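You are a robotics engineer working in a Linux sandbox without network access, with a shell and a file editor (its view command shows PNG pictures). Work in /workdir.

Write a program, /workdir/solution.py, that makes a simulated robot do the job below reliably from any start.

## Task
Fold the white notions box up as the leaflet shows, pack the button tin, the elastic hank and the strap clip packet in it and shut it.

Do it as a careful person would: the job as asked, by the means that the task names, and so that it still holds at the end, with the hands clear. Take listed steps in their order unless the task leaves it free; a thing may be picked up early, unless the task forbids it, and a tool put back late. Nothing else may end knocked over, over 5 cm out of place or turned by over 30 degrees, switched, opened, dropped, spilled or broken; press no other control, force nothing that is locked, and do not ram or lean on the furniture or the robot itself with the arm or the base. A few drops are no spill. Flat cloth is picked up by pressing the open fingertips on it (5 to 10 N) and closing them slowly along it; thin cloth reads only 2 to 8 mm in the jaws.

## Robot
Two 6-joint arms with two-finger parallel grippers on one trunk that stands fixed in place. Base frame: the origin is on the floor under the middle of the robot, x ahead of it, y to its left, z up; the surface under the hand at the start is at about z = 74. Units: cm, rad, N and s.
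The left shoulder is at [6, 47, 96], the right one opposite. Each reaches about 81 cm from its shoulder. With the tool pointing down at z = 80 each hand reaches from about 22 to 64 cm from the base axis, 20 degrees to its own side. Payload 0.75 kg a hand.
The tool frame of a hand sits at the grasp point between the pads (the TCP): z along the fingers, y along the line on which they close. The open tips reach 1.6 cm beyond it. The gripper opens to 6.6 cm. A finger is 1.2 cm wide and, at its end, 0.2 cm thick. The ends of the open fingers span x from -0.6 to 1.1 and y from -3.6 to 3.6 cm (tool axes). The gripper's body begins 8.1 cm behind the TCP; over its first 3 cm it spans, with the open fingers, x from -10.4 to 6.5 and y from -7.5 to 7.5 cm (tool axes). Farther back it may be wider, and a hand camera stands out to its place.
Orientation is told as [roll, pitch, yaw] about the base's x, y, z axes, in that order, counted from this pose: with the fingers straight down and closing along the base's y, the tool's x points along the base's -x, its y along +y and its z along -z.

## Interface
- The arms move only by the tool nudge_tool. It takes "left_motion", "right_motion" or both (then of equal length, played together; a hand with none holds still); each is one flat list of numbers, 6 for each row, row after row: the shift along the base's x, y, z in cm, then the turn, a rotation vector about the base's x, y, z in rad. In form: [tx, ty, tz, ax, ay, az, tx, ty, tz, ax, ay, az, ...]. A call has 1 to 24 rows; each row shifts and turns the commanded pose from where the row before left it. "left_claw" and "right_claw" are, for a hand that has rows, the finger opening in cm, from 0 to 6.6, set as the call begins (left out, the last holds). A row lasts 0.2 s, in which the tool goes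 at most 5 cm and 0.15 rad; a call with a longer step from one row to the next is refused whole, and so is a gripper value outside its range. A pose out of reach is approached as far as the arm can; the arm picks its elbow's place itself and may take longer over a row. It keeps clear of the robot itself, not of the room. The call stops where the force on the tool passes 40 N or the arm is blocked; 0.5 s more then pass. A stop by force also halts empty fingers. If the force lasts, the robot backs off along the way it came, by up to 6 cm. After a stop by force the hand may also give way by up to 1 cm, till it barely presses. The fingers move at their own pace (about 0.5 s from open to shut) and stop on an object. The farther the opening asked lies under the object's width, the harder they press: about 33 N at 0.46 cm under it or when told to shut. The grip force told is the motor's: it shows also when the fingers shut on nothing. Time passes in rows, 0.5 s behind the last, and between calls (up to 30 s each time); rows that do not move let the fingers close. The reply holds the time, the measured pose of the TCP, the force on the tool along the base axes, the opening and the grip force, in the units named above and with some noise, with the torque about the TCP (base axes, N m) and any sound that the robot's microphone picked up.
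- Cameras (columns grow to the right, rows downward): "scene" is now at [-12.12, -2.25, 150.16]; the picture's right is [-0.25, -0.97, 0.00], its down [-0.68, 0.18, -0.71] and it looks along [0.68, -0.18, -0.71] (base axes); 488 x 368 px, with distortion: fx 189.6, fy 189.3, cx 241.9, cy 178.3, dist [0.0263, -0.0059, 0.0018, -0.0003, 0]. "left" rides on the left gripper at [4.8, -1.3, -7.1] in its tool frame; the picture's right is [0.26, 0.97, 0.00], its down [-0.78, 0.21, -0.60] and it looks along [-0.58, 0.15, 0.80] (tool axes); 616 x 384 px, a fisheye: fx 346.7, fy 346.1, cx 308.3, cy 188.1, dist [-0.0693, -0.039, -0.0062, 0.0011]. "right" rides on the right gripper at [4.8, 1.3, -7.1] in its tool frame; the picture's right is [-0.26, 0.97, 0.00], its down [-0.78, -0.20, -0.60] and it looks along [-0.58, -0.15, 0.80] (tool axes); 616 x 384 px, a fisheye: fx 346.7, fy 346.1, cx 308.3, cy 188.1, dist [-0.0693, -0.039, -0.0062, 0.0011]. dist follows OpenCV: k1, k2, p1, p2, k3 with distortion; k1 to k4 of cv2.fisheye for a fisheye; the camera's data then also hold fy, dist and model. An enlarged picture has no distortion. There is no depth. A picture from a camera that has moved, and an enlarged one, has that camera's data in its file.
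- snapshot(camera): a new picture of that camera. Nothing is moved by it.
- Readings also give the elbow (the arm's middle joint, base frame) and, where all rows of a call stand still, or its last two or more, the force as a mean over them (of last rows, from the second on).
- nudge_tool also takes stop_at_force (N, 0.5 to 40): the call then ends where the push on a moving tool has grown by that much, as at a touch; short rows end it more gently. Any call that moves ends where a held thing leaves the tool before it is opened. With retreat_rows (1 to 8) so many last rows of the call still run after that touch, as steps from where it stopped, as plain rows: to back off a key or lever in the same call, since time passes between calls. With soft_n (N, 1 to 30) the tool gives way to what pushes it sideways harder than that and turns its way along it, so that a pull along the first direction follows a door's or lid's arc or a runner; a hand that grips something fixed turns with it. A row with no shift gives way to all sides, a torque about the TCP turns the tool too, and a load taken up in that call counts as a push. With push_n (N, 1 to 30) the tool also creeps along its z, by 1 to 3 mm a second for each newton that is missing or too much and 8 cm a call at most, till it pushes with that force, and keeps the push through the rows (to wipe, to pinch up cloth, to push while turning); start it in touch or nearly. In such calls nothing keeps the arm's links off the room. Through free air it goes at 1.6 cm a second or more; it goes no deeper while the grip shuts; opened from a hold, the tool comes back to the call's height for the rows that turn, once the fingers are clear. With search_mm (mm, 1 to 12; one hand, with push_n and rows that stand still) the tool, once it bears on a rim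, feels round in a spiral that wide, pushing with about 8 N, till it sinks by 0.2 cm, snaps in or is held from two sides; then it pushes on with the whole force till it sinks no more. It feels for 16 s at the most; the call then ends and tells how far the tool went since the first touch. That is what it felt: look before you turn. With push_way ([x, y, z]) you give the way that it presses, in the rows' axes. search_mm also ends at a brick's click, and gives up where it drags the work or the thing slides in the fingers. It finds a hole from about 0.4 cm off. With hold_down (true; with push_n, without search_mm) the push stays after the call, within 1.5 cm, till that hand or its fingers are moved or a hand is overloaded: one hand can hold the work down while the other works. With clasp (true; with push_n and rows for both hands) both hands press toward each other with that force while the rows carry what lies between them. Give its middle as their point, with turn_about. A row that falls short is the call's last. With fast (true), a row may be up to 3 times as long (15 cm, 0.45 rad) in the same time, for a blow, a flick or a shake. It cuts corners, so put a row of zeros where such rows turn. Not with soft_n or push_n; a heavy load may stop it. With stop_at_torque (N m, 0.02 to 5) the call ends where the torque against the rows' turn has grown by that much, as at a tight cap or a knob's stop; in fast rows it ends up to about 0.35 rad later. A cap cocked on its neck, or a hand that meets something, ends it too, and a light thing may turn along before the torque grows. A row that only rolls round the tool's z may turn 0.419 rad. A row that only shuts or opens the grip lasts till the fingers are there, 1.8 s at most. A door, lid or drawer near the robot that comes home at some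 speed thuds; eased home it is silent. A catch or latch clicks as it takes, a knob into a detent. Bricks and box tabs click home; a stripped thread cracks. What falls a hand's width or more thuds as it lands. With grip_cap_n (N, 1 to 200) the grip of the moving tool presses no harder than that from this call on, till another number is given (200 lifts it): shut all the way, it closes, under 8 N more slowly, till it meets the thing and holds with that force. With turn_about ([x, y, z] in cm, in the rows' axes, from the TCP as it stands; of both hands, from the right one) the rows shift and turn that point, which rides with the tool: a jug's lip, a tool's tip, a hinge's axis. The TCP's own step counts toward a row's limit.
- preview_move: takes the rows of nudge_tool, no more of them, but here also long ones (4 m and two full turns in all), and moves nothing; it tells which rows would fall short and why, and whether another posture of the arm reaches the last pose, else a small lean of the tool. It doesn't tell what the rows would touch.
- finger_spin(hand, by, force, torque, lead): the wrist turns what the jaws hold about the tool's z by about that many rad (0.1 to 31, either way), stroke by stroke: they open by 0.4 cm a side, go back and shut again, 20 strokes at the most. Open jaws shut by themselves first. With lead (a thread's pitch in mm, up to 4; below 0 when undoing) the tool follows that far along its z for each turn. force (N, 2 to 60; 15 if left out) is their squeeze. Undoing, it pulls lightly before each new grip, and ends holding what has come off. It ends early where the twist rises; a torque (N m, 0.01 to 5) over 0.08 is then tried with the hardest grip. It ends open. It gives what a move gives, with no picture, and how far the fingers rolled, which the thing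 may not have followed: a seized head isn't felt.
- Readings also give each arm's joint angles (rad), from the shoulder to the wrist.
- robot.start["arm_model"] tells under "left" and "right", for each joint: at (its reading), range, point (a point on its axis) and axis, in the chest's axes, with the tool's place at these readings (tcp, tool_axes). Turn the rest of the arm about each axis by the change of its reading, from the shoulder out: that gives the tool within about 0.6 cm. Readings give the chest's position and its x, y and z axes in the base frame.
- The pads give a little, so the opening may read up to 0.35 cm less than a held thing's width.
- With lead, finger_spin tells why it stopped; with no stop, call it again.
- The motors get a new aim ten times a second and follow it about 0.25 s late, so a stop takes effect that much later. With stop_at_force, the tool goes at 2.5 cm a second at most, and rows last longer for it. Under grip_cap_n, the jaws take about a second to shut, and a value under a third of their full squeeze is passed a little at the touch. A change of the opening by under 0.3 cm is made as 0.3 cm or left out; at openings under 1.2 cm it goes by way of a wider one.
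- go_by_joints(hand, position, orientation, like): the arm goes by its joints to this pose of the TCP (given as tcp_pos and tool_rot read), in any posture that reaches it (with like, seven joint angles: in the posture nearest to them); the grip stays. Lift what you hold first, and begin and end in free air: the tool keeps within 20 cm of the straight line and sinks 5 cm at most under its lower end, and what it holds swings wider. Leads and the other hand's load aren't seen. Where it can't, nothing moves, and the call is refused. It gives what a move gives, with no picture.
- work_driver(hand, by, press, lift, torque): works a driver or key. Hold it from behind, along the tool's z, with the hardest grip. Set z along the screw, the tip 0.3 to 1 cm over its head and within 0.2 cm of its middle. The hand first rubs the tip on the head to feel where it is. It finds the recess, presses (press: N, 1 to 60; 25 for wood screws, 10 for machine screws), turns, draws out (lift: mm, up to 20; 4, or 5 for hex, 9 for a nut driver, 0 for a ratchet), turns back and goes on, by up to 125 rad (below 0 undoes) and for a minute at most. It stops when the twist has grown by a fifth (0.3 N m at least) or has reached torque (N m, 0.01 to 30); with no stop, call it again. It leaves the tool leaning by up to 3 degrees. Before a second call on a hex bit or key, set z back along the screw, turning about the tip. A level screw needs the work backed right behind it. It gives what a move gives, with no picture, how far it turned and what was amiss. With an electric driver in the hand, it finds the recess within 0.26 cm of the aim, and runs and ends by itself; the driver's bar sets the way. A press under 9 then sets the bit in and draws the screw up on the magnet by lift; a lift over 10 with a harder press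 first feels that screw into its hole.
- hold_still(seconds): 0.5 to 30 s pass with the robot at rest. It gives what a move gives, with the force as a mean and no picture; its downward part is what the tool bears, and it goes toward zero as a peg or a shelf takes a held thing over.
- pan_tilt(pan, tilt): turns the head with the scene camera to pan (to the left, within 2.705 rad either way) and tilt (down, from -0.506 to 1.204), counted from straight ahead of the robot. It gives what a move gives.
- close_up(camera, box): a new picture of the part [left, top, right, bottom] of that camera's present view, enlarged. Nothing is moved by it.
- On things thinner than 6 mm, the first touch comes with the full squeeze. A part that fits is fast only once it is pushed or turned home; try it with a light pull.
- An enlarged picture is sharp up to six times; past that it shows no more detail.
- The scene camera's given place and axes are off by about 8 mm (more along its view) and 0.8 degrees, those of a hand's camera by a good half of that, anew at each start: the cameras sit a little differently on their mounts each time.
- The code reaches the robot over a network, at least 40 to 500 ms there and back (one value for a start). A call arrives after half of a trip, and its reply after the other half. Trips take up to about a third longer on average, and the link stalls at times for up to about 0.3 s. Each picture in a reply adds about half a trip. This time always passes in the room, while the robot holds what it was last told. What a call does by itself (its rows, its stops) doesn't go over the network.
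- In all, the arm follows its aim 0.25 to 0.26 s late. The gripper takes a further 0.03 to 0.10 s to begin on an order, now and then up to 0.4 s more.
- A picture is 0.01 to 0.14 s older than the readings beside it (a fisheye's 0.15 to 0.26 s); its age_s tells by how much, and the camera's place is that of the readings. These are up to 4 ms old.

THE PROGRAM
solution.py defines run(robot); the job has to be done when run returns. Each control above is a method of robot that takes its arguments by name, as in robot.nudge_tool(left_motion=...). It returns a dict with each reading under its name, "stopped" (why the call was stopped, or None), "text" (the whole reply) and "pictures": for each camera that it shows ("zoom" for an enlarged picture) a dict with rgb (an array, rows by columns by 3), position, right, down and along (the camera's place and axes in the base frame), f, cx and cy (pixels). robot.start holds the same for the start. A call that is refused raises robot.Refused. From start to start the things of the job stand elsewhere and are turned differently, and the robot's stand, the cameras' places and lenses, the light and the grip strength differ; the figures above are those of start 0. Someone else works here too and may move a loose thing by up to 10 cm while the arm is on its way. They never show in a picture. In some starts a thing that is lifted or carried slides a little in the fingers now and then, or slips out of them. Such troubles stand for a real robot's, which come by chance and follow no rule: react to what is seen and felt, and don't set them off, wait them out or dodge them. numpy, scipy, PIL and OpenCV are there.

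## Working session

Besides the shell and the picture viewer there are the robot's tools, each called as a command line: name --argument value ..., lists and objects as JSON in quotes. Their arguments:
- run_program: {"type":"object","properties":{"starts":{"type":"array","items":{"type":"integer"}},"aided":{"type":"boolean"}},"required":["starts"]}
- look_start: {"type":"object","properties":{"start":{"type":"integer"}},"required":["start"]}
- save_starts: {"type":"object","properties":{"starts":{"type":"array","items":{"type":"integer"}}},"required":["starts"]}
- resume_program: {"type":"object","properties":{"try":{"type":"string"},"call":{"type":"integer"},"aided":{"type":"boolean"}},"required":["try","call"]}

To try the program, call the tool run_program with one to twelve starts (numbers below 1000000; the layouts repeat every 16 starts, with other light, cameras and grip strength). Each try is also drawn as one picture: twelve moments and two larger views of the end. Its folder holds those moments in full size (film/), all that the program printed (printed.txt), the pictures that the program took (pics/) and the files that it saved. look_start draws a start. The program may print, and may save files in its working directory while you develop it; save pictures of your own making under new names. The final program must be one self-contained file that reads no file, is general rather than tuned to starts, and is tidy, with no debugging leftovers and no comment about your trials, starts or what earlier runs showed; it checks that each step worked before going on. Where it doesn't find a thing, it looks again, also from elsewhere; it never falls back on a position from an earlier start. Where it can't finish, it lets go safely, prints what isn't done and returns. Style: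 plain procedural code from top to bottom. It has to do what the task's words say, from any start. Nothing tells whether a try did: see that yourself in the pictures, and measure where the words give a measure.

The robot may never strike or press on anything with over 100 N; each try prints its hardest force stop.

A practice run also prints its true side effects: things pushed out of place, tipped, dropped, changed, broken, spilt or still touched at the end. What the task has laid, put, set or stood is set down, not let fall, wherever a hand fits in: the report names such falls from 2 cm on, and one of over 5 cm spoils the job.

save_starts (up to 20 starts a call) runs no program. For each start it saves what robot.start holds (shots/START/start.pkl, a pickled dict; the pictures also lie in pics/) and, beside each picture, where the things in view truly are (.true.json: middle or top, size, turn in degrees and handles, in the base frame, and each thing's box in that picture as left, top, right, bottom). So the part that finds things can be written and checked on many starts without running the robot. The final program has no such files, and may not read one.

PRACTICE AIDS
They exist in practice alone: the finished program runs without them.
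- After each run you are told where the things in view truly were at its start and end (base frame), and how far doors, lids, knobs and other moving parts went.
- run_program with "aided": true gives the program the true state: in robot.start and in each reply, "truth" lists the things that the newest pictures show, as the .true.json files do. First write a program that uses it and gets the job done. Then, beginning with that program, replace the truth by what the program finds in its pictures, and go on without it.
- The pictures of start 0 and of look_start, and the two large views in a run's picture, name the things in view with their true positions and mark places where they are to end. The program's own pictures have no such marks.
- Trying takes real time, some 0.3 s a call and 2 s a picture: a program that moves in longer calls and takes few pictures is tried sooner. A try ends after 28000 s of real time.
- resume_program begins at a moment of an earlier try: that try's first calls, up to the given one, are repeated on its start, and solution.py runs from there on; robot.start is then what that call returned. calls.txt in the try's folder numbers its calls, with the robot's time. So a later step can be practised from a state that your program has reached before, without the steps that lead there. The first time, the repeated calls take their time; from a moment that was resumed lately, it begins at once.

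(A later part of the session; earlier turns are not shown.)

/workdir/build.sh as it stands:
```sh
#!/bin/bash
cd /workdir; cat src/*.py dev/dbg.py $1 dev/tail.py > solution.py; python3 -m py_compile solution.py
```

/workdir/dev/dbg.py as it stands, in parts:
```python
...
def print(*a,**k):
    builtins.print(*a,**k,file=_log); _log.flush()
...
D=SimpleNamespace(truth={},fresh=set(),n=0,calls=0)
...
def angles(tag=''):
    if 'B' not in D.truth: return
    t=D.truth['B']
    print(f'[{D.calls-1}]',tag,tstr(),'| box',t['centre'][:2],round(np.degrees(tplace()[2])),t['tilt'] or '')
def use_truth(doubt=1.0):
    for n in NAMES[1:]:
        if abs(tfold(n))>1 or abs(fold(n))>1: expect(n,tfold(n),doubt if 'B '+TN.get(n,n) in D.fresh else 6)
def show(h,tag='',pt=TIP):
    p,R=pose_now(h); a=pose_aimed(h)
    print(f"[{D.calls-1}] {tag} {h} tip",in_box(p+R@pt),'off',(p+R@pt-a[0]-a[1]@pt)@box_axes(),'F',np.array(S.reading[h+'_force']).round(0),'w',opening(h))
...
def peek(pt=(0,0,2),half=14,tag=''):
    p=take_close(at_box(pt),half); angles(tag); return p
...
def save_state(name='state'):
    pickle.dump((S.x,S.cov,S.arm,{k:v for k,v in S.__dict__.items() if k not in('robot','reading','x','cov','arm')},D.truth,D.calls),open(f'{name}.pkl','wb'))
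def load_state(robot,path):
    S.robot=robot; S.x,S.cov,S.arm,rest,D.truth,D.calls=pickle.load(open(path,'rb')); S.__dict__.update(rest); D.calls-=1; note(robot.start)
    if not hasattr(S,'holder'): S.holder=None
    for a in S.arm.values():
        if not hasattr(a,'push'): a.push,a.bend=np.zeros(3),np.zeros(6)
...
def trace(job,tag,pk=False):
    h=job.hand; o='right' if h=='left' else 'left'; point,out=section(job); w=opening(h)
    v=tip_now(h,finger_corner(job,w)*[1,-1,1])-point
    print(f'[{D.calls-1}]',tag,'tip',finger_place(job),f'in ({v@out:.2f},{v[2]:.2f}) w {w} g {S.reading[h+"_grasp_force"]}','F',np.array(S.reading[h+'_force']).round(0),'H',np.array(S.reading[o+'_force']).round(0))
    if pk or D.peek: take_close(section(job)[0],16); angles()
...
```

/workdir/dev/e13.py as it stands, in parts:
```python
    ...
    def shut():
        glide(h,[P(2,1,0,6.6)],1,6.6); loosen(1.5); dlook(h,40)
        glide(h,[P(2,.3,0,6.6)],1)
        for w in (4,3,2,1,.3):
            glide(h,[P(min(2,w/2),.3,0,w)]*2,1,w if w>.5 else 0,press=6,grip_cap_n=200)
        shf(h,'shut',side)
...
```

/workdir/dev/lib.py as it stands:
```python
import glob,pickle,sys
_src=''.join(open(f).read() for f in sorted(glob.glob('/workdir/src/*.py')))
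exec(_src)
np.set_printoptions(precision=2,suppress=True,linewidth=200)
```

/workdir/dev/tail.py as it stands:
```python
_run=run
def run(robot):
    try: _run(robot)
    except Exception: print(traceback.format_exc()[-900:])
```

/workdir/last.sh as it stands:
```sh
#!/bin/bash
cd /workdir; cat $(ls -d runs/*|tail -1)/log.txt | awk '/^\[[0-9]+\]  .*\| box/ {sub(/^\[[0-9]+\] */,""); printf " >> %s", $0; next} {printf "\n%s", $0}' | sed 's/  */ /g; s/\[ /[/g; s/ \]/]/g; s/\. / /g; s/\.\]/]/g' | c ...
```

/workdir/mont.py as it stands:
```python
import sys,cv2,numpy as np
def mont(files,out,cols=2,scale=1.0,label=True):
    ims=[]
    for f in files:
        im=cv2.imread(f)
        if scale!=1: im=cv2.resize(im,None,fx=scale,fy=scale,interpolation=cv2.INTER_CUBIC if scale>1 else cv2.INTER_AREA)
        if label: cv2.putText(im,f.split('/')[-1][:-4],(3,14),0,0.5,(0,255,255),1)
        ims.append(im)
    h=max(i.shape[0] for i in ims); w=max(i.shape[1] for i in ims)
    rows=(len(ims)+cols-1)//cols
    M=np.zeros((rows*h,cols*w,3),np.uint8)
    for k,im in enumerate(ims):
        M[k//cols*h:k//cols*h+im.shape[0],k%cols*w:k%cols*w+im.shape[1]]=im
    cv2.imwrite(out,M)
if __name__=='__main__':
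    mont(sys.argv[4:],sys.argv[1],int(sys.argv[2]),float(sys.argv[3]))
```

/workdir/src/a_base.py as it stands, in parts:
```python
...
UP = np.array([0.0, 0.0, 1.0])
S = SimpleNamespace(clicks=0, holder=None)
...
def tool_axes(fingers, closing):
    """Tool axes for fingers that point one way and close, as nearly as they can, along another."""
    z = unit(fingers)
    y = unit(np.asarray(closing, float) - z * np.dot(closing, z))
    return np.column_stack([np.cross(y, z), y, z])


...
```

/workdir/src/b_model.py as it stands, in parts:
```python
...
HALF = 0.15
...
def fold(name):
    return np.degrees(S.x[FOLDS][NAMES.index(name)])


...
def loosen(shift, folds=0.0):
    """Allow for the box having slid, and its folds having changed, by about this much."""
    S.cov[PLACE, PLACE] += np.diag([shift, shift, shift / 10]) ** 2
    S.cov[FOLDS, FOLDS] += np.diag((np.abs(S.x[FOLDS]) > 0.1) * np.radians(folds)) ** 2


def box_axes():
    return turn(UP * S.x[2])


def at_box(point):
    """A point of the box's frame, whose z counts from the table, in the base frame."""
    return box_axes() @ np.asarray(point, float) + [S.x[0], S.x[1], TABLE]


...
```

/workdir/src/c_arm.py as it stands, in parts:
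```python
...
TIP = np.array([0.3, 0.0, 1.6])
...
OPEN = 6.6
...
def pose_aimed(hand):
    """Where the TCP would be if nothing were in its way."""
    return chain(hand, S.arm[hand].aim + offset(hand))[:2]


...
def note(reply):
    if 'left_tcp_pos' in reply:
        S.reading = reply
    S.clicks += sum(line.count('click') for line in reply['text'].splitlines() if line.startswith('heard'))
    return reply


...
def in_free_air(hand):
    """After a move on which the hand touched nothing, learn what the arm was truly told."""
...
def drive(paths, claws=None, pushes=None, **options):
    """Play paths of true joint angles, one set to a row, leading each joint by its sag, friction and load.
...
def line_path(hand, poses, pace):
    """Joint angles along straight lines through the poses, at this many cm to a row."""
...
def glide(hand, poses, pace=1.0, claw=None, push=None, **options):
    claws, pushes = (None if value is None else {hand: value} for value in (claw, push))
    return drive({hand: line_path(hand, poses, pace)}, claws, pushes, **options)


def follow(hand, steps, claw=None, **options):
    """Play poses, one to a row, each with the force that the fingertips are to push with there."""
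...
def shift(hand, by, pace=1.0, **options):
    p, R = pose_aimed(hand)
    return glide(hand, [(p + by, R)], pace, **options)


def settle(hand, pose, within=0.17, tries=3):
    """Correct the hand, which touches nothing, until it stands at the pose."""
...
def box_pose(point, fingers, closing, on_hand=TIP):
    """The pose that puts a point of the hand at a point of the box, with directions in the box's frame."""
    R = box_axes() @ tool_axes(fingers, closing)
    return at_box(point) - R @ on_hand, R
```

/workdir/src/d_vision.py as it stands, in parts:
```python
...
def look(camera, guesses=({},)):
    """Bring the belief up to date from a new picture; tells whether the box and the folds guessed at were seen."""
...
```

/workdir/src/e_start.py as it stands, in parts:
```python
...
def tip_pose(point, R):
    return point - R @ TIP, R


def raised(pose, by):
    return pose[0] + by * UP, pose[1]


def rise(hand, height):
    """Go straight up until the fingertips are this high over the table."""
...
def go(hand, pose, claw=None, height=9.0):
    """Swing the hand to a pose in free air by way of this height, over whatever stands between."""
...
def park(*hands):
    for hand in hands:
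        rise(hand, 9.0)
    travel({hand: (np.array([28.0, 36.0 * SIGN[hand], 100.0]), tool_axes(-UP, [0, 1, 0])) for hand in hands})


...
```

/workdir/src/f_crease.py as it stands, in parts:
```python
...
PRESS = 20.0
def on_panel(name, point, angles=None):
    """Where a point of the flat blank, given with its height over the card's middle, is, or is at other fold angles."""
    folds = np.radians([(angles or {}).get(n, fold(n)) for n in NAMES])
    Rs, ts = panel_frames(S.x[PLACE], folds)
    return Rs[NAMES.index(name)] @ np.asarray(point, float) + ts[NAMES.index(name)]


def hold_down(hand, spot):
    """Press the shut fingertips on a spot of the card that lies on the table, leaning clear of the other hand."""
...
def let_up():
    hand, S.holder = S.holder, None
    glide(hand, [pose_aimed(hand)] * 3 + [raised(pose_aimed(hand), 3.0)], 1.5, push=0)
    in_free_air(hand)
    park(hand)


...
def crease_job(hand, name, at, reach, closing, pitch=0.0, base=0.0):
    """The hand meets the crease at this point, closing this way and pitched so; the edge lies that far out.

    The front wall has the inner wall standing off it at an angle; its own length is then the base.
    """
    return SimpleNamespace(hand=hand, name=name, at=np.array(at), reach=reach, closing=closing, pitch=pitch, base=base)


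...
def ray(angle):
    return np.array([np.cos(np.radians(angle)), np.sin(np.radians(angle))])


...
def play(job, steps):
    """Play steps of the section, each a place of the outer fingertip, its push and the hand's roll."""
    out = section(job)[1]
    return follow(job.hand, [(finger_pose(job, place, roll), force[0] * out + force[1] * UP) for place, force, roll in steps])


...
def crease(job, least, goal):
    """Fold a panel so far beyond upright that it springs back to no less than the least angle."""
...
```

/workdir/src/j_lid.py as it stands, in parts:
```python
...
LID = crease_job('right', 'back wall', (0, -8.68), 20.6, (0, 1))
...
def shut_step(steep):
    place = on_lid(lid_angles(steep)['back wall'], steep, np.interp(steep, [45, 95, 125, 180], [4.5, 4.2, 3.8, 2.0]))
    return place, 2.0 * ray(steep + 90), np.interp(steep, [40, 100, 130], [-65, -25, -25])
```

View /workdir/tmp/m.png

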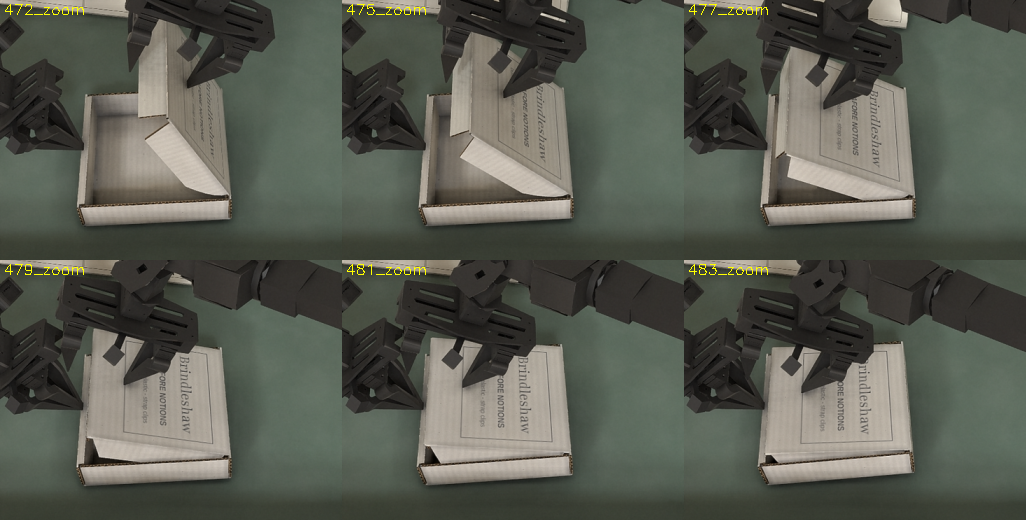

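```bash
cd /workdir; python3 - <<'E'
s=open('src/j_lid.py').read()
s=s.replace("[4.5, 4.2, 3.8, 2.0])","[4.5, 4.2, 3.8, 3.0])")
s=s.replace("np.interp(steep, [40, 100, 130], [-65, -25, -25])","np.interp(steep, [40, 100, 140, 180], [-65, -25, -25, -38])")
open('src/j_lid.py','w').write(s)
E
cat > dev/e38.py <<'E'
def tr(tag):
    trace(LID,tag); peek((0,-2,7),20)
def run(robot):
    load_state(robot,'/workdir/runs/064_start10/state1.pkl')
    D.only=('flap','lid','BW','nwing','fwing','NS','FS')
    job=LID
    S.holder=None
    glide('left',[pose_aimed('left')]*3,push=0)
    shift('left',box_axes()@[0,6,5],1.5); in_free_air('left'); park('left'); tr('left gone')
    for a,b in ((160,167),(167,172),(172,180),(180,183)):
        play(job,[shut_step(g) for g in np.linspace(a,b,10)[1:]]); tr(f'{b} {shut_step(b)[0]}')
    shift('right',[0,0,0],push=-10*UP); glide('right',[pose_aimed('right')]*3,push=-10*UP); tr('10N')
    note(robot.hold_still(seconds=30)); tr('held')
    save_state('state2'); print('saved at',D.calls-1)
    glide('right',[pose_aimed('right')]*3,push=0)
    for a,b in ((183,176),(176,165),(165,140),(140,120)):
        play(job,[shut_step(g) for g in np.linspace(a,b,6)[1:]]); tr(f'{b} {shut_step(b)[0]}')
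E
./build.sh dev/e38.py
```

```text
(no output)
```

resume_program --try "064_start10" --call 421 --aided true

```text
start 10: the program ran to its end; ended at 868 s after 26 calls; force stops 0; side effects: notions box lid is still touched; picture: runs/065_start10/film.png
truly, at the start (base frame, cm): white notions box middle [40.4, 8.5, 74.1], turned 180.0 degrees; button tin middle [33.7, 36.0, 75.0], turned -88.0 degrees; white notions box inside top [40.4, 8.3, 74.3], turned 180.0 degrees; elastic hank middle [44.0, 38.2, 74.9], turned -96.0 degrees; strap clip packet middle [42.7, -33.1, 75.0], turned -77.0 degrees; white notions box inner wall middle [40.4, 24.2, 74.1], turned to 0.0 degrees (shut 90.0, open 0.0); white notions box wall top middle [40.4, 21.8, 74.1], turned to -0.0 degrees (shut 90.0, open 0.0); white notions box front wall middle [40.4, 19.3, 74.1], turned to -0.0 degrees (shut 90.0, open 0.0); white notions box right front ear middle [30.1, 19.5, 74.1], turned to -0.0 degrees (shut 90.0, open 0.0); white notions box left front ear middle [50.7, 19.5, 74.1], turned to -0.0 degrees (shut 90.0, open 0.0); white notions box right back ear middle [30.1, -2.3, 74.1], turned to 0.0 degrees (shut 90.0, open 0.0); white notions box right side middle [30.1, 8.5, 74.1], turned to 0.0 degrees (shut 90.0, open 0.0); white notions box right lid wing middle [31.0, -12.9, 74.1], turned to 0.0 degrees (shut 90.0, open 0.0); white notions box back wall middle [40.4, -2.4, 74.1], turned to -0.0 degrees (shut 90.0, open 0.0); white notions box lid middle [40.4, -12.7, 74.1], turned to 0.0 degrees (shut 90.0, open 0.0); white notions box left side middle [50.7, 8.4, 74.1], turned to 0.0 degrees (shut 90.0, open 0.0)
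truly, at the end (base frame, cm): white notions box middle [37.7, 4.3, 74.1], turned -178.0 degrees; button tin middle [33.7, 36.0, 75.0], turned -88.0 degrees; white notions box inside top [37.7, 4.2, 74.3], turned -178.0 degrees; elastic hank middle [44.0, 38.2, 74.9], turned -96.0 degrees; strap clip packet middle [42.7, -33.2, 75.0], turned -76.0 degrees; white notions box lid flap middle [37.7, 4.0, 90.4], turned to 99.5 degrees (shut 90.0, open 0.0); white notions box lid middle [37.9, -1.7, 84.8], turned to 60.5 degrees (shut 90.0, open 0.0); white notions box left lid wing middle [45.2, 0.0, 84.1], turned to 103.1 degrees (shut 90.0, open 0.0); white notions box right lid wing middle [30.1, -0.5, 84.1], turned to 88.8 degrees (shut 90.0, open 0.0); white notions box wall top middle [37.4, 12.7, 78.5], turned to 81.5 degrees (shut 90.0, open 0.0); white notions box left side middle [45.9, 4.6, 76.3], turned to 89.4 degrees (shut 90.0, open 0.0); white notions box right side middle [29.5, 4.0, 76.3], turned to 89.8 degrees (shut 90.0, open 0.0); white notions box inner wall middle [37.4, 12.3, 76.4], turned to 97.5 degrees (shut 90.0, open 0.0); white notions box back wall middle [38.0, -5.3, 76.1], turned to 63.2 degrees (shut 90.0, open 0.0); white notions box left back ear middle [43.7, -3.9, 76.3], turned to 88.0 degrees (shut 90.0, open 0.0); white notions box right back ear middle [32.3, -4.3, 76.3], turned to 87.6 degrees (shut 90.0, open 0.0)
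truly, parts that move: white notions box inner wall turns from 90 (shut) to 0 (open) degrees: 0 at the start, 0 to 97.5 on the way, 97.5 at the end; white notions box wall top turns from 90 (shut) to 0 (open) degrees: -0 at the start, -0 to 81.5 on the way, 81.5 at the end; white notions box front wall turns from 90 (shut) to 0 (open) degrees: -0 at the start, -0 to 90 on the way, 89.4 at the end; white notions box right front ear turns from 90 (shut) to 0 (open) degrees: -0 at the start, -0 to -0 on the way, -0 at the end; white notions box left front ear turns from 90 (shut) to 0 (open) degrees: -0 at the start, -0 to -0 on the way, -0 at the end; white notions box right back ear turns from 90 (shut) to 0 (open) degrees: 0 at the start, 0 to 87.6 on the way, 87.6 at the end; white notions box right side turns from 90 (shut) to 0 (open) degrees: 0 at the start, 0 to 89.9 on the way, 89.8 at the end; white notions box right lid wing turns from 90 (shut) to 0 (open) degrees: 0 at the start, 0 to 88.8 on the way, 88.8 at the end
```

```bash
cd /workdir; ./last.sh 220
```

```text
[424] left gone tip [-12.6 8.94] in (-18.60,11.69) w 6.6 g 0.0 F [-9 -17 1] H [1 -0 -5] >> FS=89 NS=90 BW=91 lid=70 fwing=103 nwing=89 flap=100 | box [37.8, 3.8] 2 
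[426] 167 [-12.74 7.55] tip [-12.58 7.02] in (-18.09,10.63) w 6.59 g 0.1 F [3 5 3] H [2 0 -4] >> FS=89 NS=90 BW=90 lid=78 fwing=103 nwing=89 flap=100 | box [37.6, 3.9] 2 
[428] 172 [-13.03 6.43] tip [-12.95 6.28] in (-18.35,10.06) w 6.59 g 0.0 F [1 2 5] H [2 -0 -4] >> FS=89 NS=90 BW=91 lid=82 fwing=103 nwing=89 flap=100 | box [37.7, 4.1] 2 
[430] 180 [-13.3 4.6] tip [-13.21 4.23] in (-18.44,8.26) w 6.6 g 0.0 F [2 2 4] H [2 -1 -3] >> FS=89 NS=90 BW=91 lid=91 fwing=103 nwing=89 flap=100 | box [37.7, 4.2] 2 
[432] 183 [-13.29 3.9] tip [-13.31 4.08] in (-18.49,8.12) w 6.57 g 0.1 F [-1 -2 8] H [3 0 -4] >> FS=89 NS=90 BW=91 lid=92 fwing=103 nwing=89 flap=100 | box [37.7, 4.3] 2 
[435] 10N tip [-13.33 4.07] in (-18.39,8.01) w 6.42 g 0.0 F [4 5 16] H [1 -0 -2] >> FS=89 NS=90 BW=91 lid=92 fwing=103 nwing=89 flap=100 | box [37.7, 4.3] 2 
[437] held tip [-13.3 4.03] in (-18.38,7.98) w 6.43 g 0.1 F [2 1 15] H [1 0 -0] >> FS=89 NS=90 BW=91 lid=92 fwing=103 nwing=89 flap=104 | box [37.7, 4.3] 2 
saved at 438
[440] 176 [-13.2 5.52] tip [-13.08 5.23] in (-18.40,9.14) w 6.6 g 0.1 F [0 1 -6] H [1 -0 -0] >> FS=89 NS=90 BW=88 lid=89 fwing=103 nwing=89 flap=100 | box [37.7, 4.2] 2 
[442] 165 [-12.6 7.98] tip [-12.54 7.92] in (-18.08,11.52) w 6.6 g 0.0 F [-1 -2 -5] H [0 -0 -0] >> FS=89 NS=90 BW=85 lid=79 fwing=103 nwing=89 flap=100 | box [37.7, 4.2] 2 
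[444] 140 [-9.65 12.74] tip [-9.78 12.48] in (-15.75,15.28) w 6.6 g 0.1 F [1 2 -6] H [1 -1 -1] >> FS=89 NS=90 BW=78 lid=62 fwing=103 nwing=89 flap=100 | box [37.7, 4.3] 2 
[446] 120 [-6.09 15.29] tip [-6.44 15.22] in (-12.41,18.04) w 6.6 g 0.0 F [12 15 -0] H [0 -0 -0] >> FS=89 NS=90 BW=63 lid=60 fwing=103 nwing=89 flap=100 | box [37.7, 4.3] 2 
```

```bash
cd /workdir; cat dev/e33.py; cat dev/clear.py | head -60; cat tmp/c2.py
```

```text
def run(robot):
    load_state(robot,'/workdir/runs/058_start10/state.pkl')
    global trace
    _t=trace
    trace=lambda job,tag,pk=False: _t(job,tag,pk) if pk else None
    D.only=('fwing','nwing','flap','lid','BW')
    let_up()
    hold_down('left',(0,-14))
    for job,goal in ((crease_job('right','near wing',(-7.7,-23),3.45,(1,0)),146),(crease_job('right','far wing',(7.7,-23),3.45,(1,0)),155),(crease_job('right','flap',(0,-29.28),3.32,(0,1)),155)):
        crease(job,84,goal)
    save_state('state'); print('saved at',D.calls-1)
exec(open('/workdir/dev/lib.py').read())
from scipy.optimize import nnls
import pickle, itertools
np.set_printoptions(precision=2,suppress=True,linewidth=200)
st=pickle.load(open('/workdir/shots/10/start.pkl','rb'))
S.robot=SimpleNamespace(start=st); S.reading=st; reset_belief(); S.arm={h:load_arm(h) for h in HANDS}
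S.x[PLACE]=38,3.5,0
def gap(A,B):
    c=A.mean(0); A=A-c; B=B-c
    M=np.vstack([np.hstack([A.T,-B.T]),np.r_[np.full(len(A),300.),np.zeros(len(B))],np.r_[np.zeros(len(A)),np.full(len(B),300.)]])
    return nnls(M,np.array([0,0,0,300.,300.]),maxiter=500)[1]
def solids(hand,pose,w):
    q=posture(hand,pose)
    if q is None: return None
    p,R,_,pts=chain(hand,q)
    cube=np.array(block((-3,3),(-3,3),(-3,3)))
    return [np.array(s)@R.T+p for s in finger_solids(w)+HAND_BODY]+[np.vstack([pts[2]+cube,pts[4]+cube])]
def clearance(a,b):
    return min(gap(A,B) for A in a for B in b if np.linalg.norm(A.mean(0)-B.mean(0))<35)
def pinch_pose(job,inward,height,roll,width):
    r=np.radians(roll)
    return finger_pose(job,[-inward+width*np.cos(r),height+width*np.sin(r)],roll,width)
def job_poses(job):
    a=OPEN-job.reach-.5
    return [(pinch_pose(job,a,.3,r,w),w) for r,w in ((-3,6.6),(22,5.5))]+[(finger_pose(job,p),6.6) for p in ([job.reach+1,6],[job.reach+1,0],[1,3],[-3,1.5],[0,6])]
def holder_pose(hand,spot,az,lean,roll):
    point=at_box([*spot,.3])
    away=turn(UP*np.radians(az))@unit((point-SHOULDER[hand])*[1,1,0])
    R=tool_axes(away*np.sin(np.radians(lean))-UP*np.cos(np.radians(lean)),np.cross(UP,away))@turn([0,0,np.radians(roll)])
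    return tip_pose(point,R)
def search(jobs,hand,spots,azs=(0,),leans=(25,35),rolls=(0,90,-90,150,-150),top=8):
    W=[[solids(j.hand,p,w) for p,w in job_poses(j)] for j in jobs]
    for j in jobs: print(j.name,'ease',ease(j.hand,[p for p,w in job_poses(j)]))
    res=[]
    for spot,az,lean,roll in itertools.product(spots,azs,leans,rolls):
        pose=holder_pose(hand,spot,az,lean,roll); e=ease(hand,[pose])
        if e<.12: continue
        H=solids(hand,pose,0); low=min(s[:,2].min() for s in H[2:])-TABLE; xmin=min(s[:,0].min() for s in H[:6])
        c=[min(clearance(H,w) for w in Wj) for Wj in W]
        res.append((min(c),c,spot,az,lean,roll,e,low,xmin))
    res.sort(key=lambda r:-r[0])
    for r in res[:top]: print(np.array(r[1]),r[2:6],'ease %.2f low %.1f xmin %.1f'%r[6:])
    return res
exec(open('/workdir/dev/clear.py').read())
jobs=[crease_job('right','near wing',(-7.7,-22),3.45,(1,0),16),crease_job('right','far wing',(7.7,-22),3.45,(1,0),16),crease_job('right','near wing',(-7.7,-24),3.45,(1,0),16),crease_job('right','far wing',(7.7,-24),3.45,(1,0),16),crease_job('right','far wing',(7.7,-24),3.45,(1,0),0),
 crease_job('right','flap',(0,-29.28),3.32,(0,1),0),crease_job('right','flap',(0,-29.28),3.32,(0,1),16),crease_job('right','flap',(0,-29.28),3.32,(0,-1),0)]
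for j in jobs:
    P=job_poses(j)+[(finger_pose(j,p,r),6.6) for p,r in (([0.5, 6.5], -8), ([3.0, 10.0], 8), ([0.0, 14.0], -12))]
    W=[solids(j.hand,p,w) for p,w in P]
    print(j.name,j.at,j.closing,j.pitch,'ease %.2f'%ease(j.hand,[p for p,w in P]),'xmin %.1f'%min(s[:,0].min() for w in W if w for s in w[:6]))
    for spot in ((0,-14),(0,-15.5)):
        pose=box_pose([*spot,.45],[0,-.7,-1],[0,1,0]); H=solids('left',pose,0)
        print('   ',spot,'ease %.2f'%ease('left',[pose]),[None if w is None else round(clearance(H,w),1) for w in W])
```

```bash
cd /workdir; cat > src/j_lid.py <<'E'
# ---------------------------------------------------------------- the lid

LID_END = -29.28
TUCK_WIDTH = 4.6


def fold_wings_and_flap():
    """The wings are to slide in freely; the flap is left springy, as its press on the front wall keeps the lid shut."""
    hold_down('left', (0, -14))
    crease(crease_job('right', 'near wing', (-7.7, -23), 3.45, (1, 0)), 91, 155)
    crease(crease_job('right', 'far wing', (7.7, -23), 3.45, (1, 0)), 91, 150)
    crease(crease_job('right', 'flap', (0, LID_END), 3.32, (0, 1)), 58, 112)


def lid_angles(steep):
    """How the two creases share the lid's turn from the table; the back wall's gives way first."""
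    wall = min(90.0, max(0.6 * steep, steep - 8))
    return {'back wall': wall, 'lid': steep - wall}


def tilted(lean):
    """Tool axes with the fingers leaning by this many degrees from straight down towards the front wall."""
    return box_axes() @ tool_axes([0, np.sin(np.radians(lean)), -np.cos(np.radians(lean))], [0, 1, 0])


def wing_pose(angles):
    """The pose with the near wing between the fingertips."""
    lean = np.radians(np.interp(sum(angles.values()), [0, 80], [-5, 25]))
    R = box_axes() @ tool_axes([0, -np.sin(lean), -np.cos(lean)], [1, 0, 0])
    return tip_pose(on_panel('near wing', [-9.5, -19.5, 0], angles), R)


def raise_back_wall(goal):
    """Lift the lid by a wing, near its crease, so that the back wall is what folds."""
    start = {name: fold(name) for name in ('back wall', 'lid')}
    pose = wing_pose(start)
    go('right', raised(pose, 3.0), 3.0)
    settle('right', raised(pose, 3.0), 0.25)
    glide('right', [pose], 1.0)
    glide('right', [pose] * 6, 1.0, 0.0, grip_cap_n=8)
    show('right', 'pinched'); peek((0, -8, 7), 26)
    way = [(wing_pose(lid_angles(steep)), min(steep / 8, 2.6) * box_axes() @ np.r_[0, ray(90 - steep)])
           for steep in np.linspace(sum(start.values()), goal, 24)]
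    stopped = follow('right', way)
    show('right', 'up'); peek((0, -8, 7), 26)
    if not stopped:
        note(S.robot.hold_still(seconds=12))
        glide('right', [wing_pose({'back wall': steep, 'lid': 0}) for steep in np.linspace(goal, 0.5 * goal, 12)], 2.0, push=0)
    show('right', 'down'); peek((0, -8, 7), 26)
    glide('right', [pose_aimed('right')] * 3, 1.0, 3.0, 0)
    shift('right', box_axes() @ [0, 3, 6], 2.0)
    in_free_air('right')


def push_pose(angles, gap=0.2, back=0.0):
    """The pose with the shut fingertips on the lid's outer face."""
    steep = sum(angles.values())
    from_end = np.interp(steep, [50, 110, 135, 155], [4.0, 8.5, 8.5, 8.0]) - back
    return tip_pose(on_panel('lid', [0, LID_END + from_end, -HALF - gap], angles), tilted(np.interp(steep, [34, 85], [82, 45])))


def swing_lid(goal):
    """Get the right fingertips under the lid and push it over, until the wings are inside the side walls."""
    start = {name: fold(name) for name in ('back wall', 'lid')}
    go('right', push_pose(start, 1.5, 6.5), 0.0, 22.0)
    glide('right', [push_pose(start, 1.2)], 1.5)
    show('right', 'under'); peek((0, -8, 7), 26)
    way = [(push_pose(lid_angles(steep)), 2.5 * box_axes() @ np.r_[0, ray(90 - steep)])
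           for steep in np.linspace(sum(start.values()), goal, 48)]
    for k in range(0, 48, 12):
        stopped = follow('right', way[k:k + 12])
        show('right', 'swing'); peek((0, -4, 7), 26)
    return stopped


def tuck_pose(steep, out):
    """The pose with one fingertip on the lid and the other before the flap, this far out from pushing it right in."""
    point = on_panel('lid', [0, LID_END + 4.9 - out, -HALF], lid_angles(steep))
    R = tilted(153 - steep)
    return point - R @ (TIP - [0, TUCK_WIDTH / 2, 0]), R


def back_pose(gap):
    return tip_pose(at_box([0, -8.95 - gap, 3.3]), tilted(45))


def tuck_flap(steep):
    """The left hand takes the lid over and pushes the flap in against the right, which backs the box; then down."""
    forward = box_axes() @ [0, 1, 0]
    go('left', raised(tuck_pose(steep, 2.9), 2.0), TUCK_WIDTH, 16.0)
    settle('left', raised(tuck_pose(steep, 2.9), 2.0), 0.25)
    glide('left', [tuck_pose(steep, 2.9), tuck_pose(steep + 3, 2.9)], 0.7, push=-2 * UP)
    show('left', 'on lid'); peek((0, 0, 5), 20)
    shift('right', 4 * UP - 3 * forward, 1.5, push=0)
    glide('right', [raised(back_pose(3.0), 5.0), back_pose(2.0)], 2.0)
    in_free_air('right')
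    glide('left', [tuck_pose(162, 2.7)], 0.5)
    glide('right', [back_pose(0.0)], 0.5)
    show('right', 'backed'); peek((0, 0, 5), 20)
    way = line_path('left', [tuck_pose(162, 0.0)] * 3, 0.25)
    press = np.interp(np.linspace(0, 1, len(way)), [0.3, 0.85], [0, 13])[:, None] * forward
    drive({'left': way, 'right': line_path('right', [back_pose(0.0)], 1.0)}, pushes={'left': -press - 3 * UP, 'right': press})
    show('left', 'tucked'); show('right', 'tucked'); peek((0, 0, 5), 20)
    glide('left', [tuck_pose(172, 0.0)] * 2, 0.3)
    show('left', 'down'); peek((0, 0, 5), 20)
    way = line_path('left', [tuck_pose(172, 3.0)], 0.4)
    drive({'left': way, 'right': line_path('right', [back_pose(0.0)], 1.0)}, pushes={'left': -3 * UP, 'right': 0})
    show('left', 'out'); peek((0, 0, 5), 20)
    glide('left', [tuck_pose(180, 3.0)], 0.4)
    glide('left', [tuck_pose(180, 3.0)] * 6, push=-10 * UP)
    show('left', 'flush'); peek((0, 0, 5), 20)
    glide('left', [pose_aimed('left')] * 3, push=0)
    shift('right', 2 * UP - 3 * forward, 1.5)
E
cat > dev/e39.py <<'E'
def run(robot):
    load_state(robot,'/workdir/runs/058_start10/state.pkl')
    global trace
    _t=trace
    trace=lambda job,tag,pk=False: None
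    D.only=('fwing','nwing','flap','lid','BW')
    let_up()
    fold_wings_and_flap()
    save_state('state'); print('saved at',D.calls-1)
    let_up()
    hold_down('left',(0,0))
    raise_back_wall(85)
    peek((0,-8,7),26); use_truth()
    rise('right',22)
    let_up()
    top=box_pose([0,8.45,4.7],[0,-1,-1],[0,1,0])
    go('left',raised(top,1.5),0.0); settle('left',raised(top,1.5)); glide('left',[top],.7); glide('left',[top]*4,push=-PRESS*UP); S.holder='left'
    save_state('state0'); print('saved at',D.calls-1)
    swing_lid(153)
    S.holder=None
    glide('left',[pose_aimed('left')]*3,push=0)
    shift('left',box_axes()@[0,6,4],1.5); in_free_air('left')
    use_truth(); loosen(.5); print(look((at_box([0,0,4]),18)))
    save_state('state1'); print('saved at',D.calls-1)
    tuck_flap(153)
    park('left','right'); peek((0,0,4),16,'clear')
    note(robot.hold_still(seconds=30)); peek((0,0,4),16,'30 s')
    save_state('state2'); print('saved at',D.calls-1)
E
./build.sh dev/e39.py
```

```text
(no output)
```

resume_program --try "058_start10" --call 288 --aided true

```text
start 10: the program ran to its end; ended at 883 s after 159 calls; force stops 0; side effects: notions box lid is still touched; picture: runs/066_start10/film.png
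truly, at the start (base frame, cm): white notions box middle [40.4, 8.5, 74.1], turned 180.0 degrees; button tin middle [33.7, 36.0, 75.0], turned -88.0 degrees; white notions box inside top [40.4, 8.3, 74.3], turned 180.0 degrees; elastic hank middle [44.0, 38.2, 74.9], turned -96.0 degrees; strap clip packet middle [42.7, -33.1, 75.0], turned -77.0 degrees; white notions box inner wall middle [40.4, 24.2, 74.1], turned to 0.0 degrees (shut 90.0, open 0.0); white notions box wall top middle [40.4, 21.8, 74.1], turned to -0.0 degrees (shut 90.0, open 0.0); white notions box front wall middle [40.4, 19.3, 74.1], turned to -0.0 degrees (shut 90.0, open 0.0); white notions box right front ear middle [30.1, 19.5, 74.1], turned to -0.0 degrees (shut 90.0, open 0.0); white notions box left front ear middle [50.7, 19.5, 74.1], turned to -0.0 degrees (shut 90.0, open 0.0); white notions box right back ear middle [30.1, -2.3, 74.1], turned to 0.0 degrees (shut 90.0, open 0.0); white notions box right side middle [30.1, 8.5, 74.1], turned to 0.0 degrees (shut 90.0, open 0.0); white notions box right lid wing middle [31.0, -12.9, 74.1], turned to 0.0 degrees (shut 90.0, open 0.0); white notions box back wall middle [40.4, -2.4, 74.1], turned to -0.0 degrees (shut 90.0, open 0.0); white notions box lid middle [40.4, -12.7, 74.1], turned to 0.0 degrees (shut 90.0, open 0.0); white notions box left side middle [50.7, 8.4, 74.1], turned to 0.0 degrees (shut 90.0, open 0.0)
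truly, at the end (base frame, cm): white notions box middle [35.9, 20.4, 74.1], turned 175.0 degrees; button tin middle [33.7, 36.0, 75.0], turned -88.0 degrees; white notions box inside top [35.9, 20.3, 74.3], turned 175.0 degrees; elastic hank middle [44.0, 38.2, 74.9], turned -96.0 degrees; strap clip packet middle [42.7, -33.1, 75.0], turned -77.0 degrees; white notions box lid flap middle [35.7, 18.9, 91.8], turned to 78.6 degrees (shut 90.0, open 0.0); white notions box lid middle [35.3, 13.4, 85.1], turned to 58.4 degrees (shut 90.0, open 0.0); white notions box right lid wing middle [27.8, 15.7, 84.6], turned to 90.1 degrees (shut 90.0, open 0.0); white notions box left lid wing middle [43.0, 14.4, 84.6], turned to 93.9 degrees (shut 90.0, open 0.0); white notions box wall top middle [36.6, 28.8, 78.5], turned to 81.8 degrees (shut 90.0, open 0.0); white notions box right side middle [27.7, 21.1, 76.3], turned to 89.8 degrees (shut 90.0, open 0.0); white notions box left side middle [44.0, 19.8, 76.3], turned to 89.2 degrees (shut 90.0, open 0.0); white notions box back wall middle [35.1, 10.7, 76.0], turned to 59.4 degrees (shut 90.0, open 0.0); white notions box right back ear middle [29.5, 12.5, 76.3], turned to 87.3 degrees (shut 90.0, open 0.0); white notions box left back ear middle [40.9, 11.6, 76.3], turned to 88.0 degrees (shut 90.0, open 0.0); white notions box inner wall middle [36.5, 28.4, 76.4], turned to 97.1 degrees (shut 90.0, open 0.0)
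truly, parts that move: white notions box inner wall turns from 90 (shut) to 0 (open) degrees: 0 at the start, 0 to 97.6 on the way, 97.1 at the end; white notions box wall top turns from 90 (shut) to 0 (open) degrees: -0 at the start, -0 to 81.8 on the way, 81.8 at the end; white notions box front wall turns from 90 (shut) to 0 (open) degrees: -0 at the start, -0 to 90.1 on the way, 89.4 at the end; white notions box right front ear turns from 90 (shut) to 0 (open) degrees: -0 at the start, -0 to 89.7 on the way, 89.5 at the end; white notions box left front ear turns from 90 (shut) to 0 (open) degrees: -0 at the start, -0 to -0 on the way, -0 at the end; white notions box right back ear turns from 90 (shut) to 0 (open) degrees: 0 at the start, 0 to 90.1 on the way, 87.3 at the end; white notions box right side turns from 90 (shut) to 0 (open) degrees: 0 at the start, 0 to 90 on the way, 89.8 at the end; white notions box right lid wing turns from 90 (shut) to 0 (open) degrees: 0 at the start, 0 to 162.1 on the way, 90.1 at the end
```

```bash
cd /workdir; ./last.sh 220
```

```text
[300] fit right share 0.98 n 82 sur 0.6 place [38 3.54] 2.6 >> true | box [37.8, 3.4] 3 
[311] fit right share 0.98 n 81 sur 0.6 place [38.16 3.54] 2.7 nwing=17 >> true nwing=18 | box [37.8, 3.5] 3 
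[319] POOR FIT right share 0.81 n 55 shows False t 1.2
[319] fit right share 0.81 n 55 sur 0.4 place [38.3 3.69] 2.8 nwing=93 >> true nwing=97 | box [37.8, 3.5] 3 
[321] POOR FIT right share 0.78 n 35 shows False t 1.1
[323] POOR FIT scene share 0.68 n 173 shows True t 1.6
[323] fit scene share 0.68 n 173 sur 0.3 place [37.8 3.75] 3.1 nwing=98 >> true nwing=97 | box [37.8, 3.5] 3 
[323] POOR FIT right share 0.86 n 32 shows False t 1.3
[325] fit right share 0.98 n 91 sur 2.1 place [37.81 3.67] 3.2 nwing=96 >> true nwing=97 | box [37.8, 3.5] 3 
[329] fit right share 0.96 n 92 sur 0.4 place [37.92 3.67] 3.2 fwing=3 nwing=96 >> true nwing=97 | box [37.7, 3.5] 3 
[341] fit right share 0.95 n 93 sur 0.3 place [37.86 3.7] 2.8 fwing=8 nwing=96 >> true fwing=9 nwing=97 | box [37.8, 3.5] 3 
[349] fit right share 0.87 n 109 sur 1.3 place [38.1 3.57] -0.5 fwing=95 nwing=96 >> true fwing=95 nwing=97 | box [38.2, 3.4] 0 
[354] fit right share 1.00 n 69 sur 0.6 place [38.34 3.45] -0.5 fwing=94 nwing=96 >> true fwing=95 nwing=97 | box [38.2, 3.4] 0 
[365] fit right share 1.00 n 67 sur 0.3 place [38.39 3.53] -0.6 fwing=94 nwing=96 flap=18 >> true fwing=95 nwing=97 flap=17 | box [38.2, 3.4] 0 
[373] fit right share 0.97 n 69 sur 0.9 place [38.55 3.61] -0.5 fwing=96 nwing=96 flap=77 >> true fwing=95 nwing=97 flap=76 | box [38.2, 3.4] 0 
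saved at 373
[385] pinched right tip [-7.74 -19.4 1.83] off [-0.22 0.1 -0.1] F [0 1 6] w 0.26 >> fwing=95? nwing=93 flap=76? | box [38.2, 3.4] 0 
[387] up right tip [-7.91 -8.23 10.69] off [-0.4 0.2 -0.31] F [-9 -20 -3] w 0.25 >> BW=80 lid=2 fwing=95? nwing=91 flap=76? | box [38.2, 3.4] 0 
[390] down right tip [-7.9 -14.95 8.82] off [-0.38 0.5 0.04] F [6 12 -3] w 0.25 >> BW=41 lid=4 fwing=95? nwing=90 flap=76? | box [38.2, 3.4] 0 >> BW=36 fwing=95? nwing=90 flap=76? | box [38.2, 3.5] 0 
saved at 402
[406] under right tip [0.14 -23.1 8.79] off [0.14 -0.17 0.02] F [-5 -2 5] w 0.0 >> BW=36 fwing=95 nwing=90 flap=76 | box [38.2, 3.4] 0 
[408] swing right tip [-0.03 -16.35 13.87] off [-0.03 0.18 0.24] F [-0 -2 -6] w 0.0 >> BW=59 lid=3 fwing=95 nwing=90 flap=76 | box [38.2, 3.4] 0 1
[410] swing right tip [-0.06 -8.89 13.63] off [-0.06 -0 0.13] F [-8 -8 1] w 0.0 >> BW=85 lid=6 fwing=95 nwing=90 flap=76 | box [38.2, 3.4] 0 1
[412] swing right tip [0.17 -5 11.05] off [0.17 -0.29 -0.12] F [-6 -8 4] w 0.0 >> BW=91 lid=28 fwing=95 nwing=90 flap=76 | box [38.3, 3.4] 0 2
[414] swing right tip [0.19 -1.81 8.18] off [0.19 -0.32 -0.32] F [-7 -8 5] w 0.0 >> BW=91 lid=62 fwing=95 nwing=90 flap=76 | box [38.3, 3.4] 0 1
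[418] POOR FIT scene share 0.69 n 144 shows True t 1.6
[420] POOR FIT scene share 0.71 n 145 shows True t 1.4
[420] fit scene share 0.71 n 145 sur 1.0 place [38.64 3.79] -0.6 BW=91 lid=63 fwing=95 nwing=90 flap=76 >> true BW=91 lid=61 fwing=95 nwing=90 flap=76 | box [38.2, 3.7] 0 
[420] POOR FIT scene share 0.69 n 136 shows True t 1.4
[420] fit scene share 0.69 n 144 sur 0.9 place [38.24 3.82] -0.6 BW=90 lid=62 fwing=95 nwing=90 flap=76 >> true BW=91 lid=61 fwing=95 nwing=90 flap=76 | box [38.2, 3.7] 0 
True
saved at 420
[424] on lid left tip [-0.21 6.54 10.15] off [-0.21 -0.08 -0.13] F [11 -10 -2] w 4.59 >> BW=91 lid=65 fwing=95 nwing=90 flap=76 | box [38.2, 3.9] 0 
[429] backed right tip [0.1 -9.09 3.29] off [0.1 -0.14 -0.01] F [-6 -6 4] w 0.0 >> BW=91 lid=71 fwing=95 nwing=90 flap=76 | box [38.2, 3.9] 0 
[431] tucked left tip [-0.14 3.74 7.94] off [-0.13 -0.64 0.19] F [-8 18 6] w 4.75
[431] tucked right tip [-0.15 -8.55 3.64] off [-0.15 0.4 0.34] F [0 -10 -2] w 0.0 >> BW=84 lid=74 fwing=95 nwing=90 flap=130 | box [38.0, 4.3] 0 
[433] down left tip [-0.35 3.83 6.28] off [-0.35 -0.93 0.85] F [5 4 2] w 4.74 >> BW=86 lid=80 fwing=94 nwing=90 flap=133 | box [37.9, 4.3] 0 
[435] out left tip [-0.18 7.36 6.18] off [-0.18 -0.37 0.33] F [7 -8 -0] w 4.81 >> BW=91 lid=75 fwing=94 nwing=90 flap=131 | box [38.1, 7.3] 0 
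[438] flush left tip [-0.09 7.41 4] off [-0.09 -0.36 0.44] F [3 -4 19] w 4.84 >> BW=87 lid=89 fwing=94 nwing=90 flap=130 | box [38.1, 7.3] 0 
 STOP stopped in row 4 (left hand): the held thing left the tool; the commanded pose is now the measured one
[445] clear BW=60 lid=58 fwing=94 nwing=90 flap=79 | box [35.9, 20.4] -5 
[447] 30 s BW=59 lid=58 fwing=94 nwing=90 flap=79 | box [35.9, 20.4] -5 
saved at 447
```

```bash
cd /workdir; python3 mont.py tmp/m.png 3 0.8 $(ls runs/066_start10/pics/*zoom.png | tail -8 | head -6)
```

```text
(no output)
```

View /workdir/tmp/m.png

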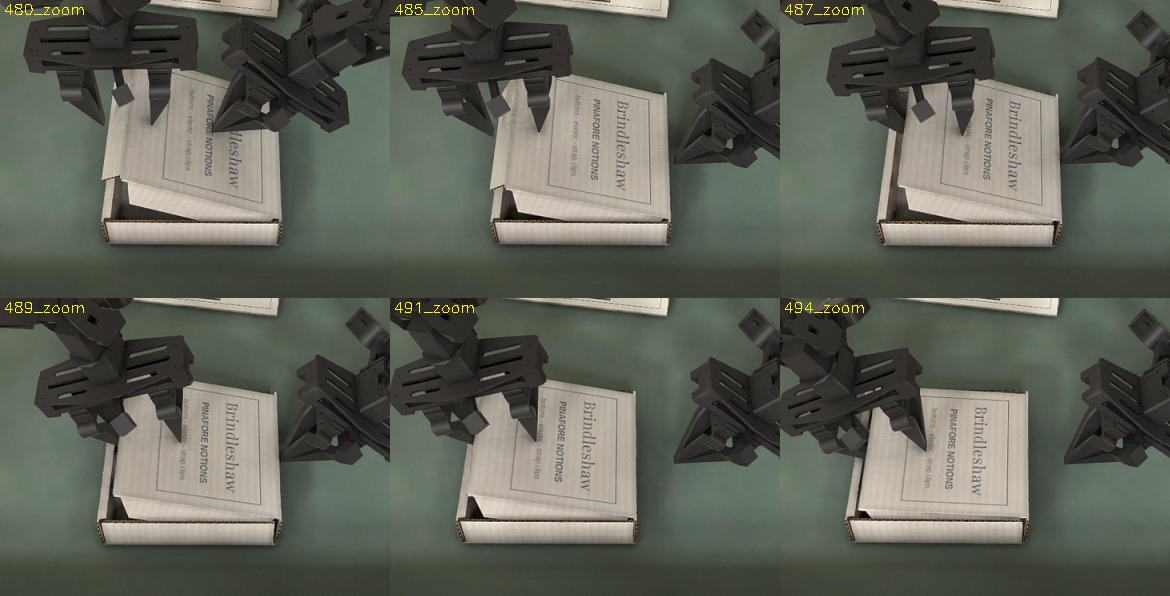

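```bash
cd /workdir; python3 - <<'E'
s=open('src/j_lid.py').read()
s=s[:s.index('def tuck_pose')]+'''def tuck_pose(steep, from_end, tilt=24.0, width=TUCK_WIDTH):
    """The pose with one fingertip on the lid and the other, by the jaws' tilt against the lid, before the flap."""
    R = tilted(180 - steep - tilt)
    return on_panel('lid', [0, LID_END + from_end, -HALF], lid_angles(steep)) - R @ (TIP - [0, width / 2, 0]), R


def back_pose(gap):
    """The pose with the back of the shut fingers against the top of the back wall."""
    return tip_pose(at_box([0, -9.3 - gap, 2.2]), tilted(14))


def tuck_flap(steep):
    """The left hand takes the lid over and pushes the flap in against the right, which backs the box; then down."""
    forward = box_axes() @ [0, 1, 0]
    go('left', raised(tuck_pose(steep, 2.0), 2.0), TUCK_WIDTH, 16.0)
    settle('left', raised(tuck_pose(steep, 2.0), 2.0), 0.25)
    glide('left', [tuck_pose(steep, 2.0), tuck_pose(steep + 3, 2.0)], 0.7, push=-2 * UP)
    show('left', 'on lid'); peek((0, 0, 5), 20)
    shift('right', 2 * UP - 4 * forward, 1.5, push=0)
    glide('right', [raised(back_pose(3.5), 6.0), back_pose(2.0)], 2.0)
    in_free_air('right')
    glide('left', [tuck_pose(163, 2.2)], 0.5)
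    glide('right', [back_pose(0.0)], 0.5)
    show('right', 'backed'); peek((0, 0, 5), 20)
    way = line_path('left', [tuck_pose(163, 4.7)] * 3, 0.25)
    press = np.interp(np.linspace(0, 1, len(way)), [0.4, 0.85], [0, 9])[:, None] * forward
    drive({'left': way, 'right': line_path('right', [back_pose(0.0)], 1.0)}, pushes={'left': -press - 3 * UP, 'right': press})
    show('left', 'tucked'); show('right', 'tucked'); peek((0, 0, 5), 20)
    glide('left', [tuck_pose(172.5, 4.7)] * 2, 0.3)
    show('left', 'down'); peek((0, 0, 5), 20)
    for width, tilt, force in ((5.3, 20, 5), (6.0, 17, 0), (OPEN, 13, 0)):
        drive({'left': line_path('left', [tuck_pose(172.5, 4.7, tilt, width)] * 2, 1.0),
               'right': line_path('right', [back_pose(0.0)], 1.0)},
              {'left': width}, {'left': -force * forward - 3 * UP, 'right': force * forward})
        show('left', 'open'); peek((0, 0, 5), 20)
    shift('right', 2 * UP - 5 * forward, 1.5)
    glide('left', [tuck_pose(180, 4.7, -8, OPEN)], 0.4)
    glide('left', [tuck_pose(180, 4.7, -8, OPEN)] * 6, push=-12 * UP)
    show('left', 'flush'); peek((0, 0, 5), 20)
    glide('left', [pose_aimed('left')] * 3, push=0)
'''
open('src/j_lid.py','w').write(s)
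E
cat > dev/e40.py <<'E'
def run(robot):
    load_state(robot,'/workdir/runs/066_start10/state1.pkl')
    D.only=('fwing','nwing','flap','lid','BW')
    tuck_flap(153)
    park('left','right'); peek((0,0,4),16,'clear')
    note(robot.hold_still(seconds=30)); peek((0,0,4),16,'30 s')
    note(robot.hold_still(seconds=30)); note(robot.hold_still(seconds=30)); peek((0,0,4),16,'90 s')
    save_state('state2'); print('saved at',D.calls-1)
E
./build.sh dev/e40.py
```

```text
(no output)
```

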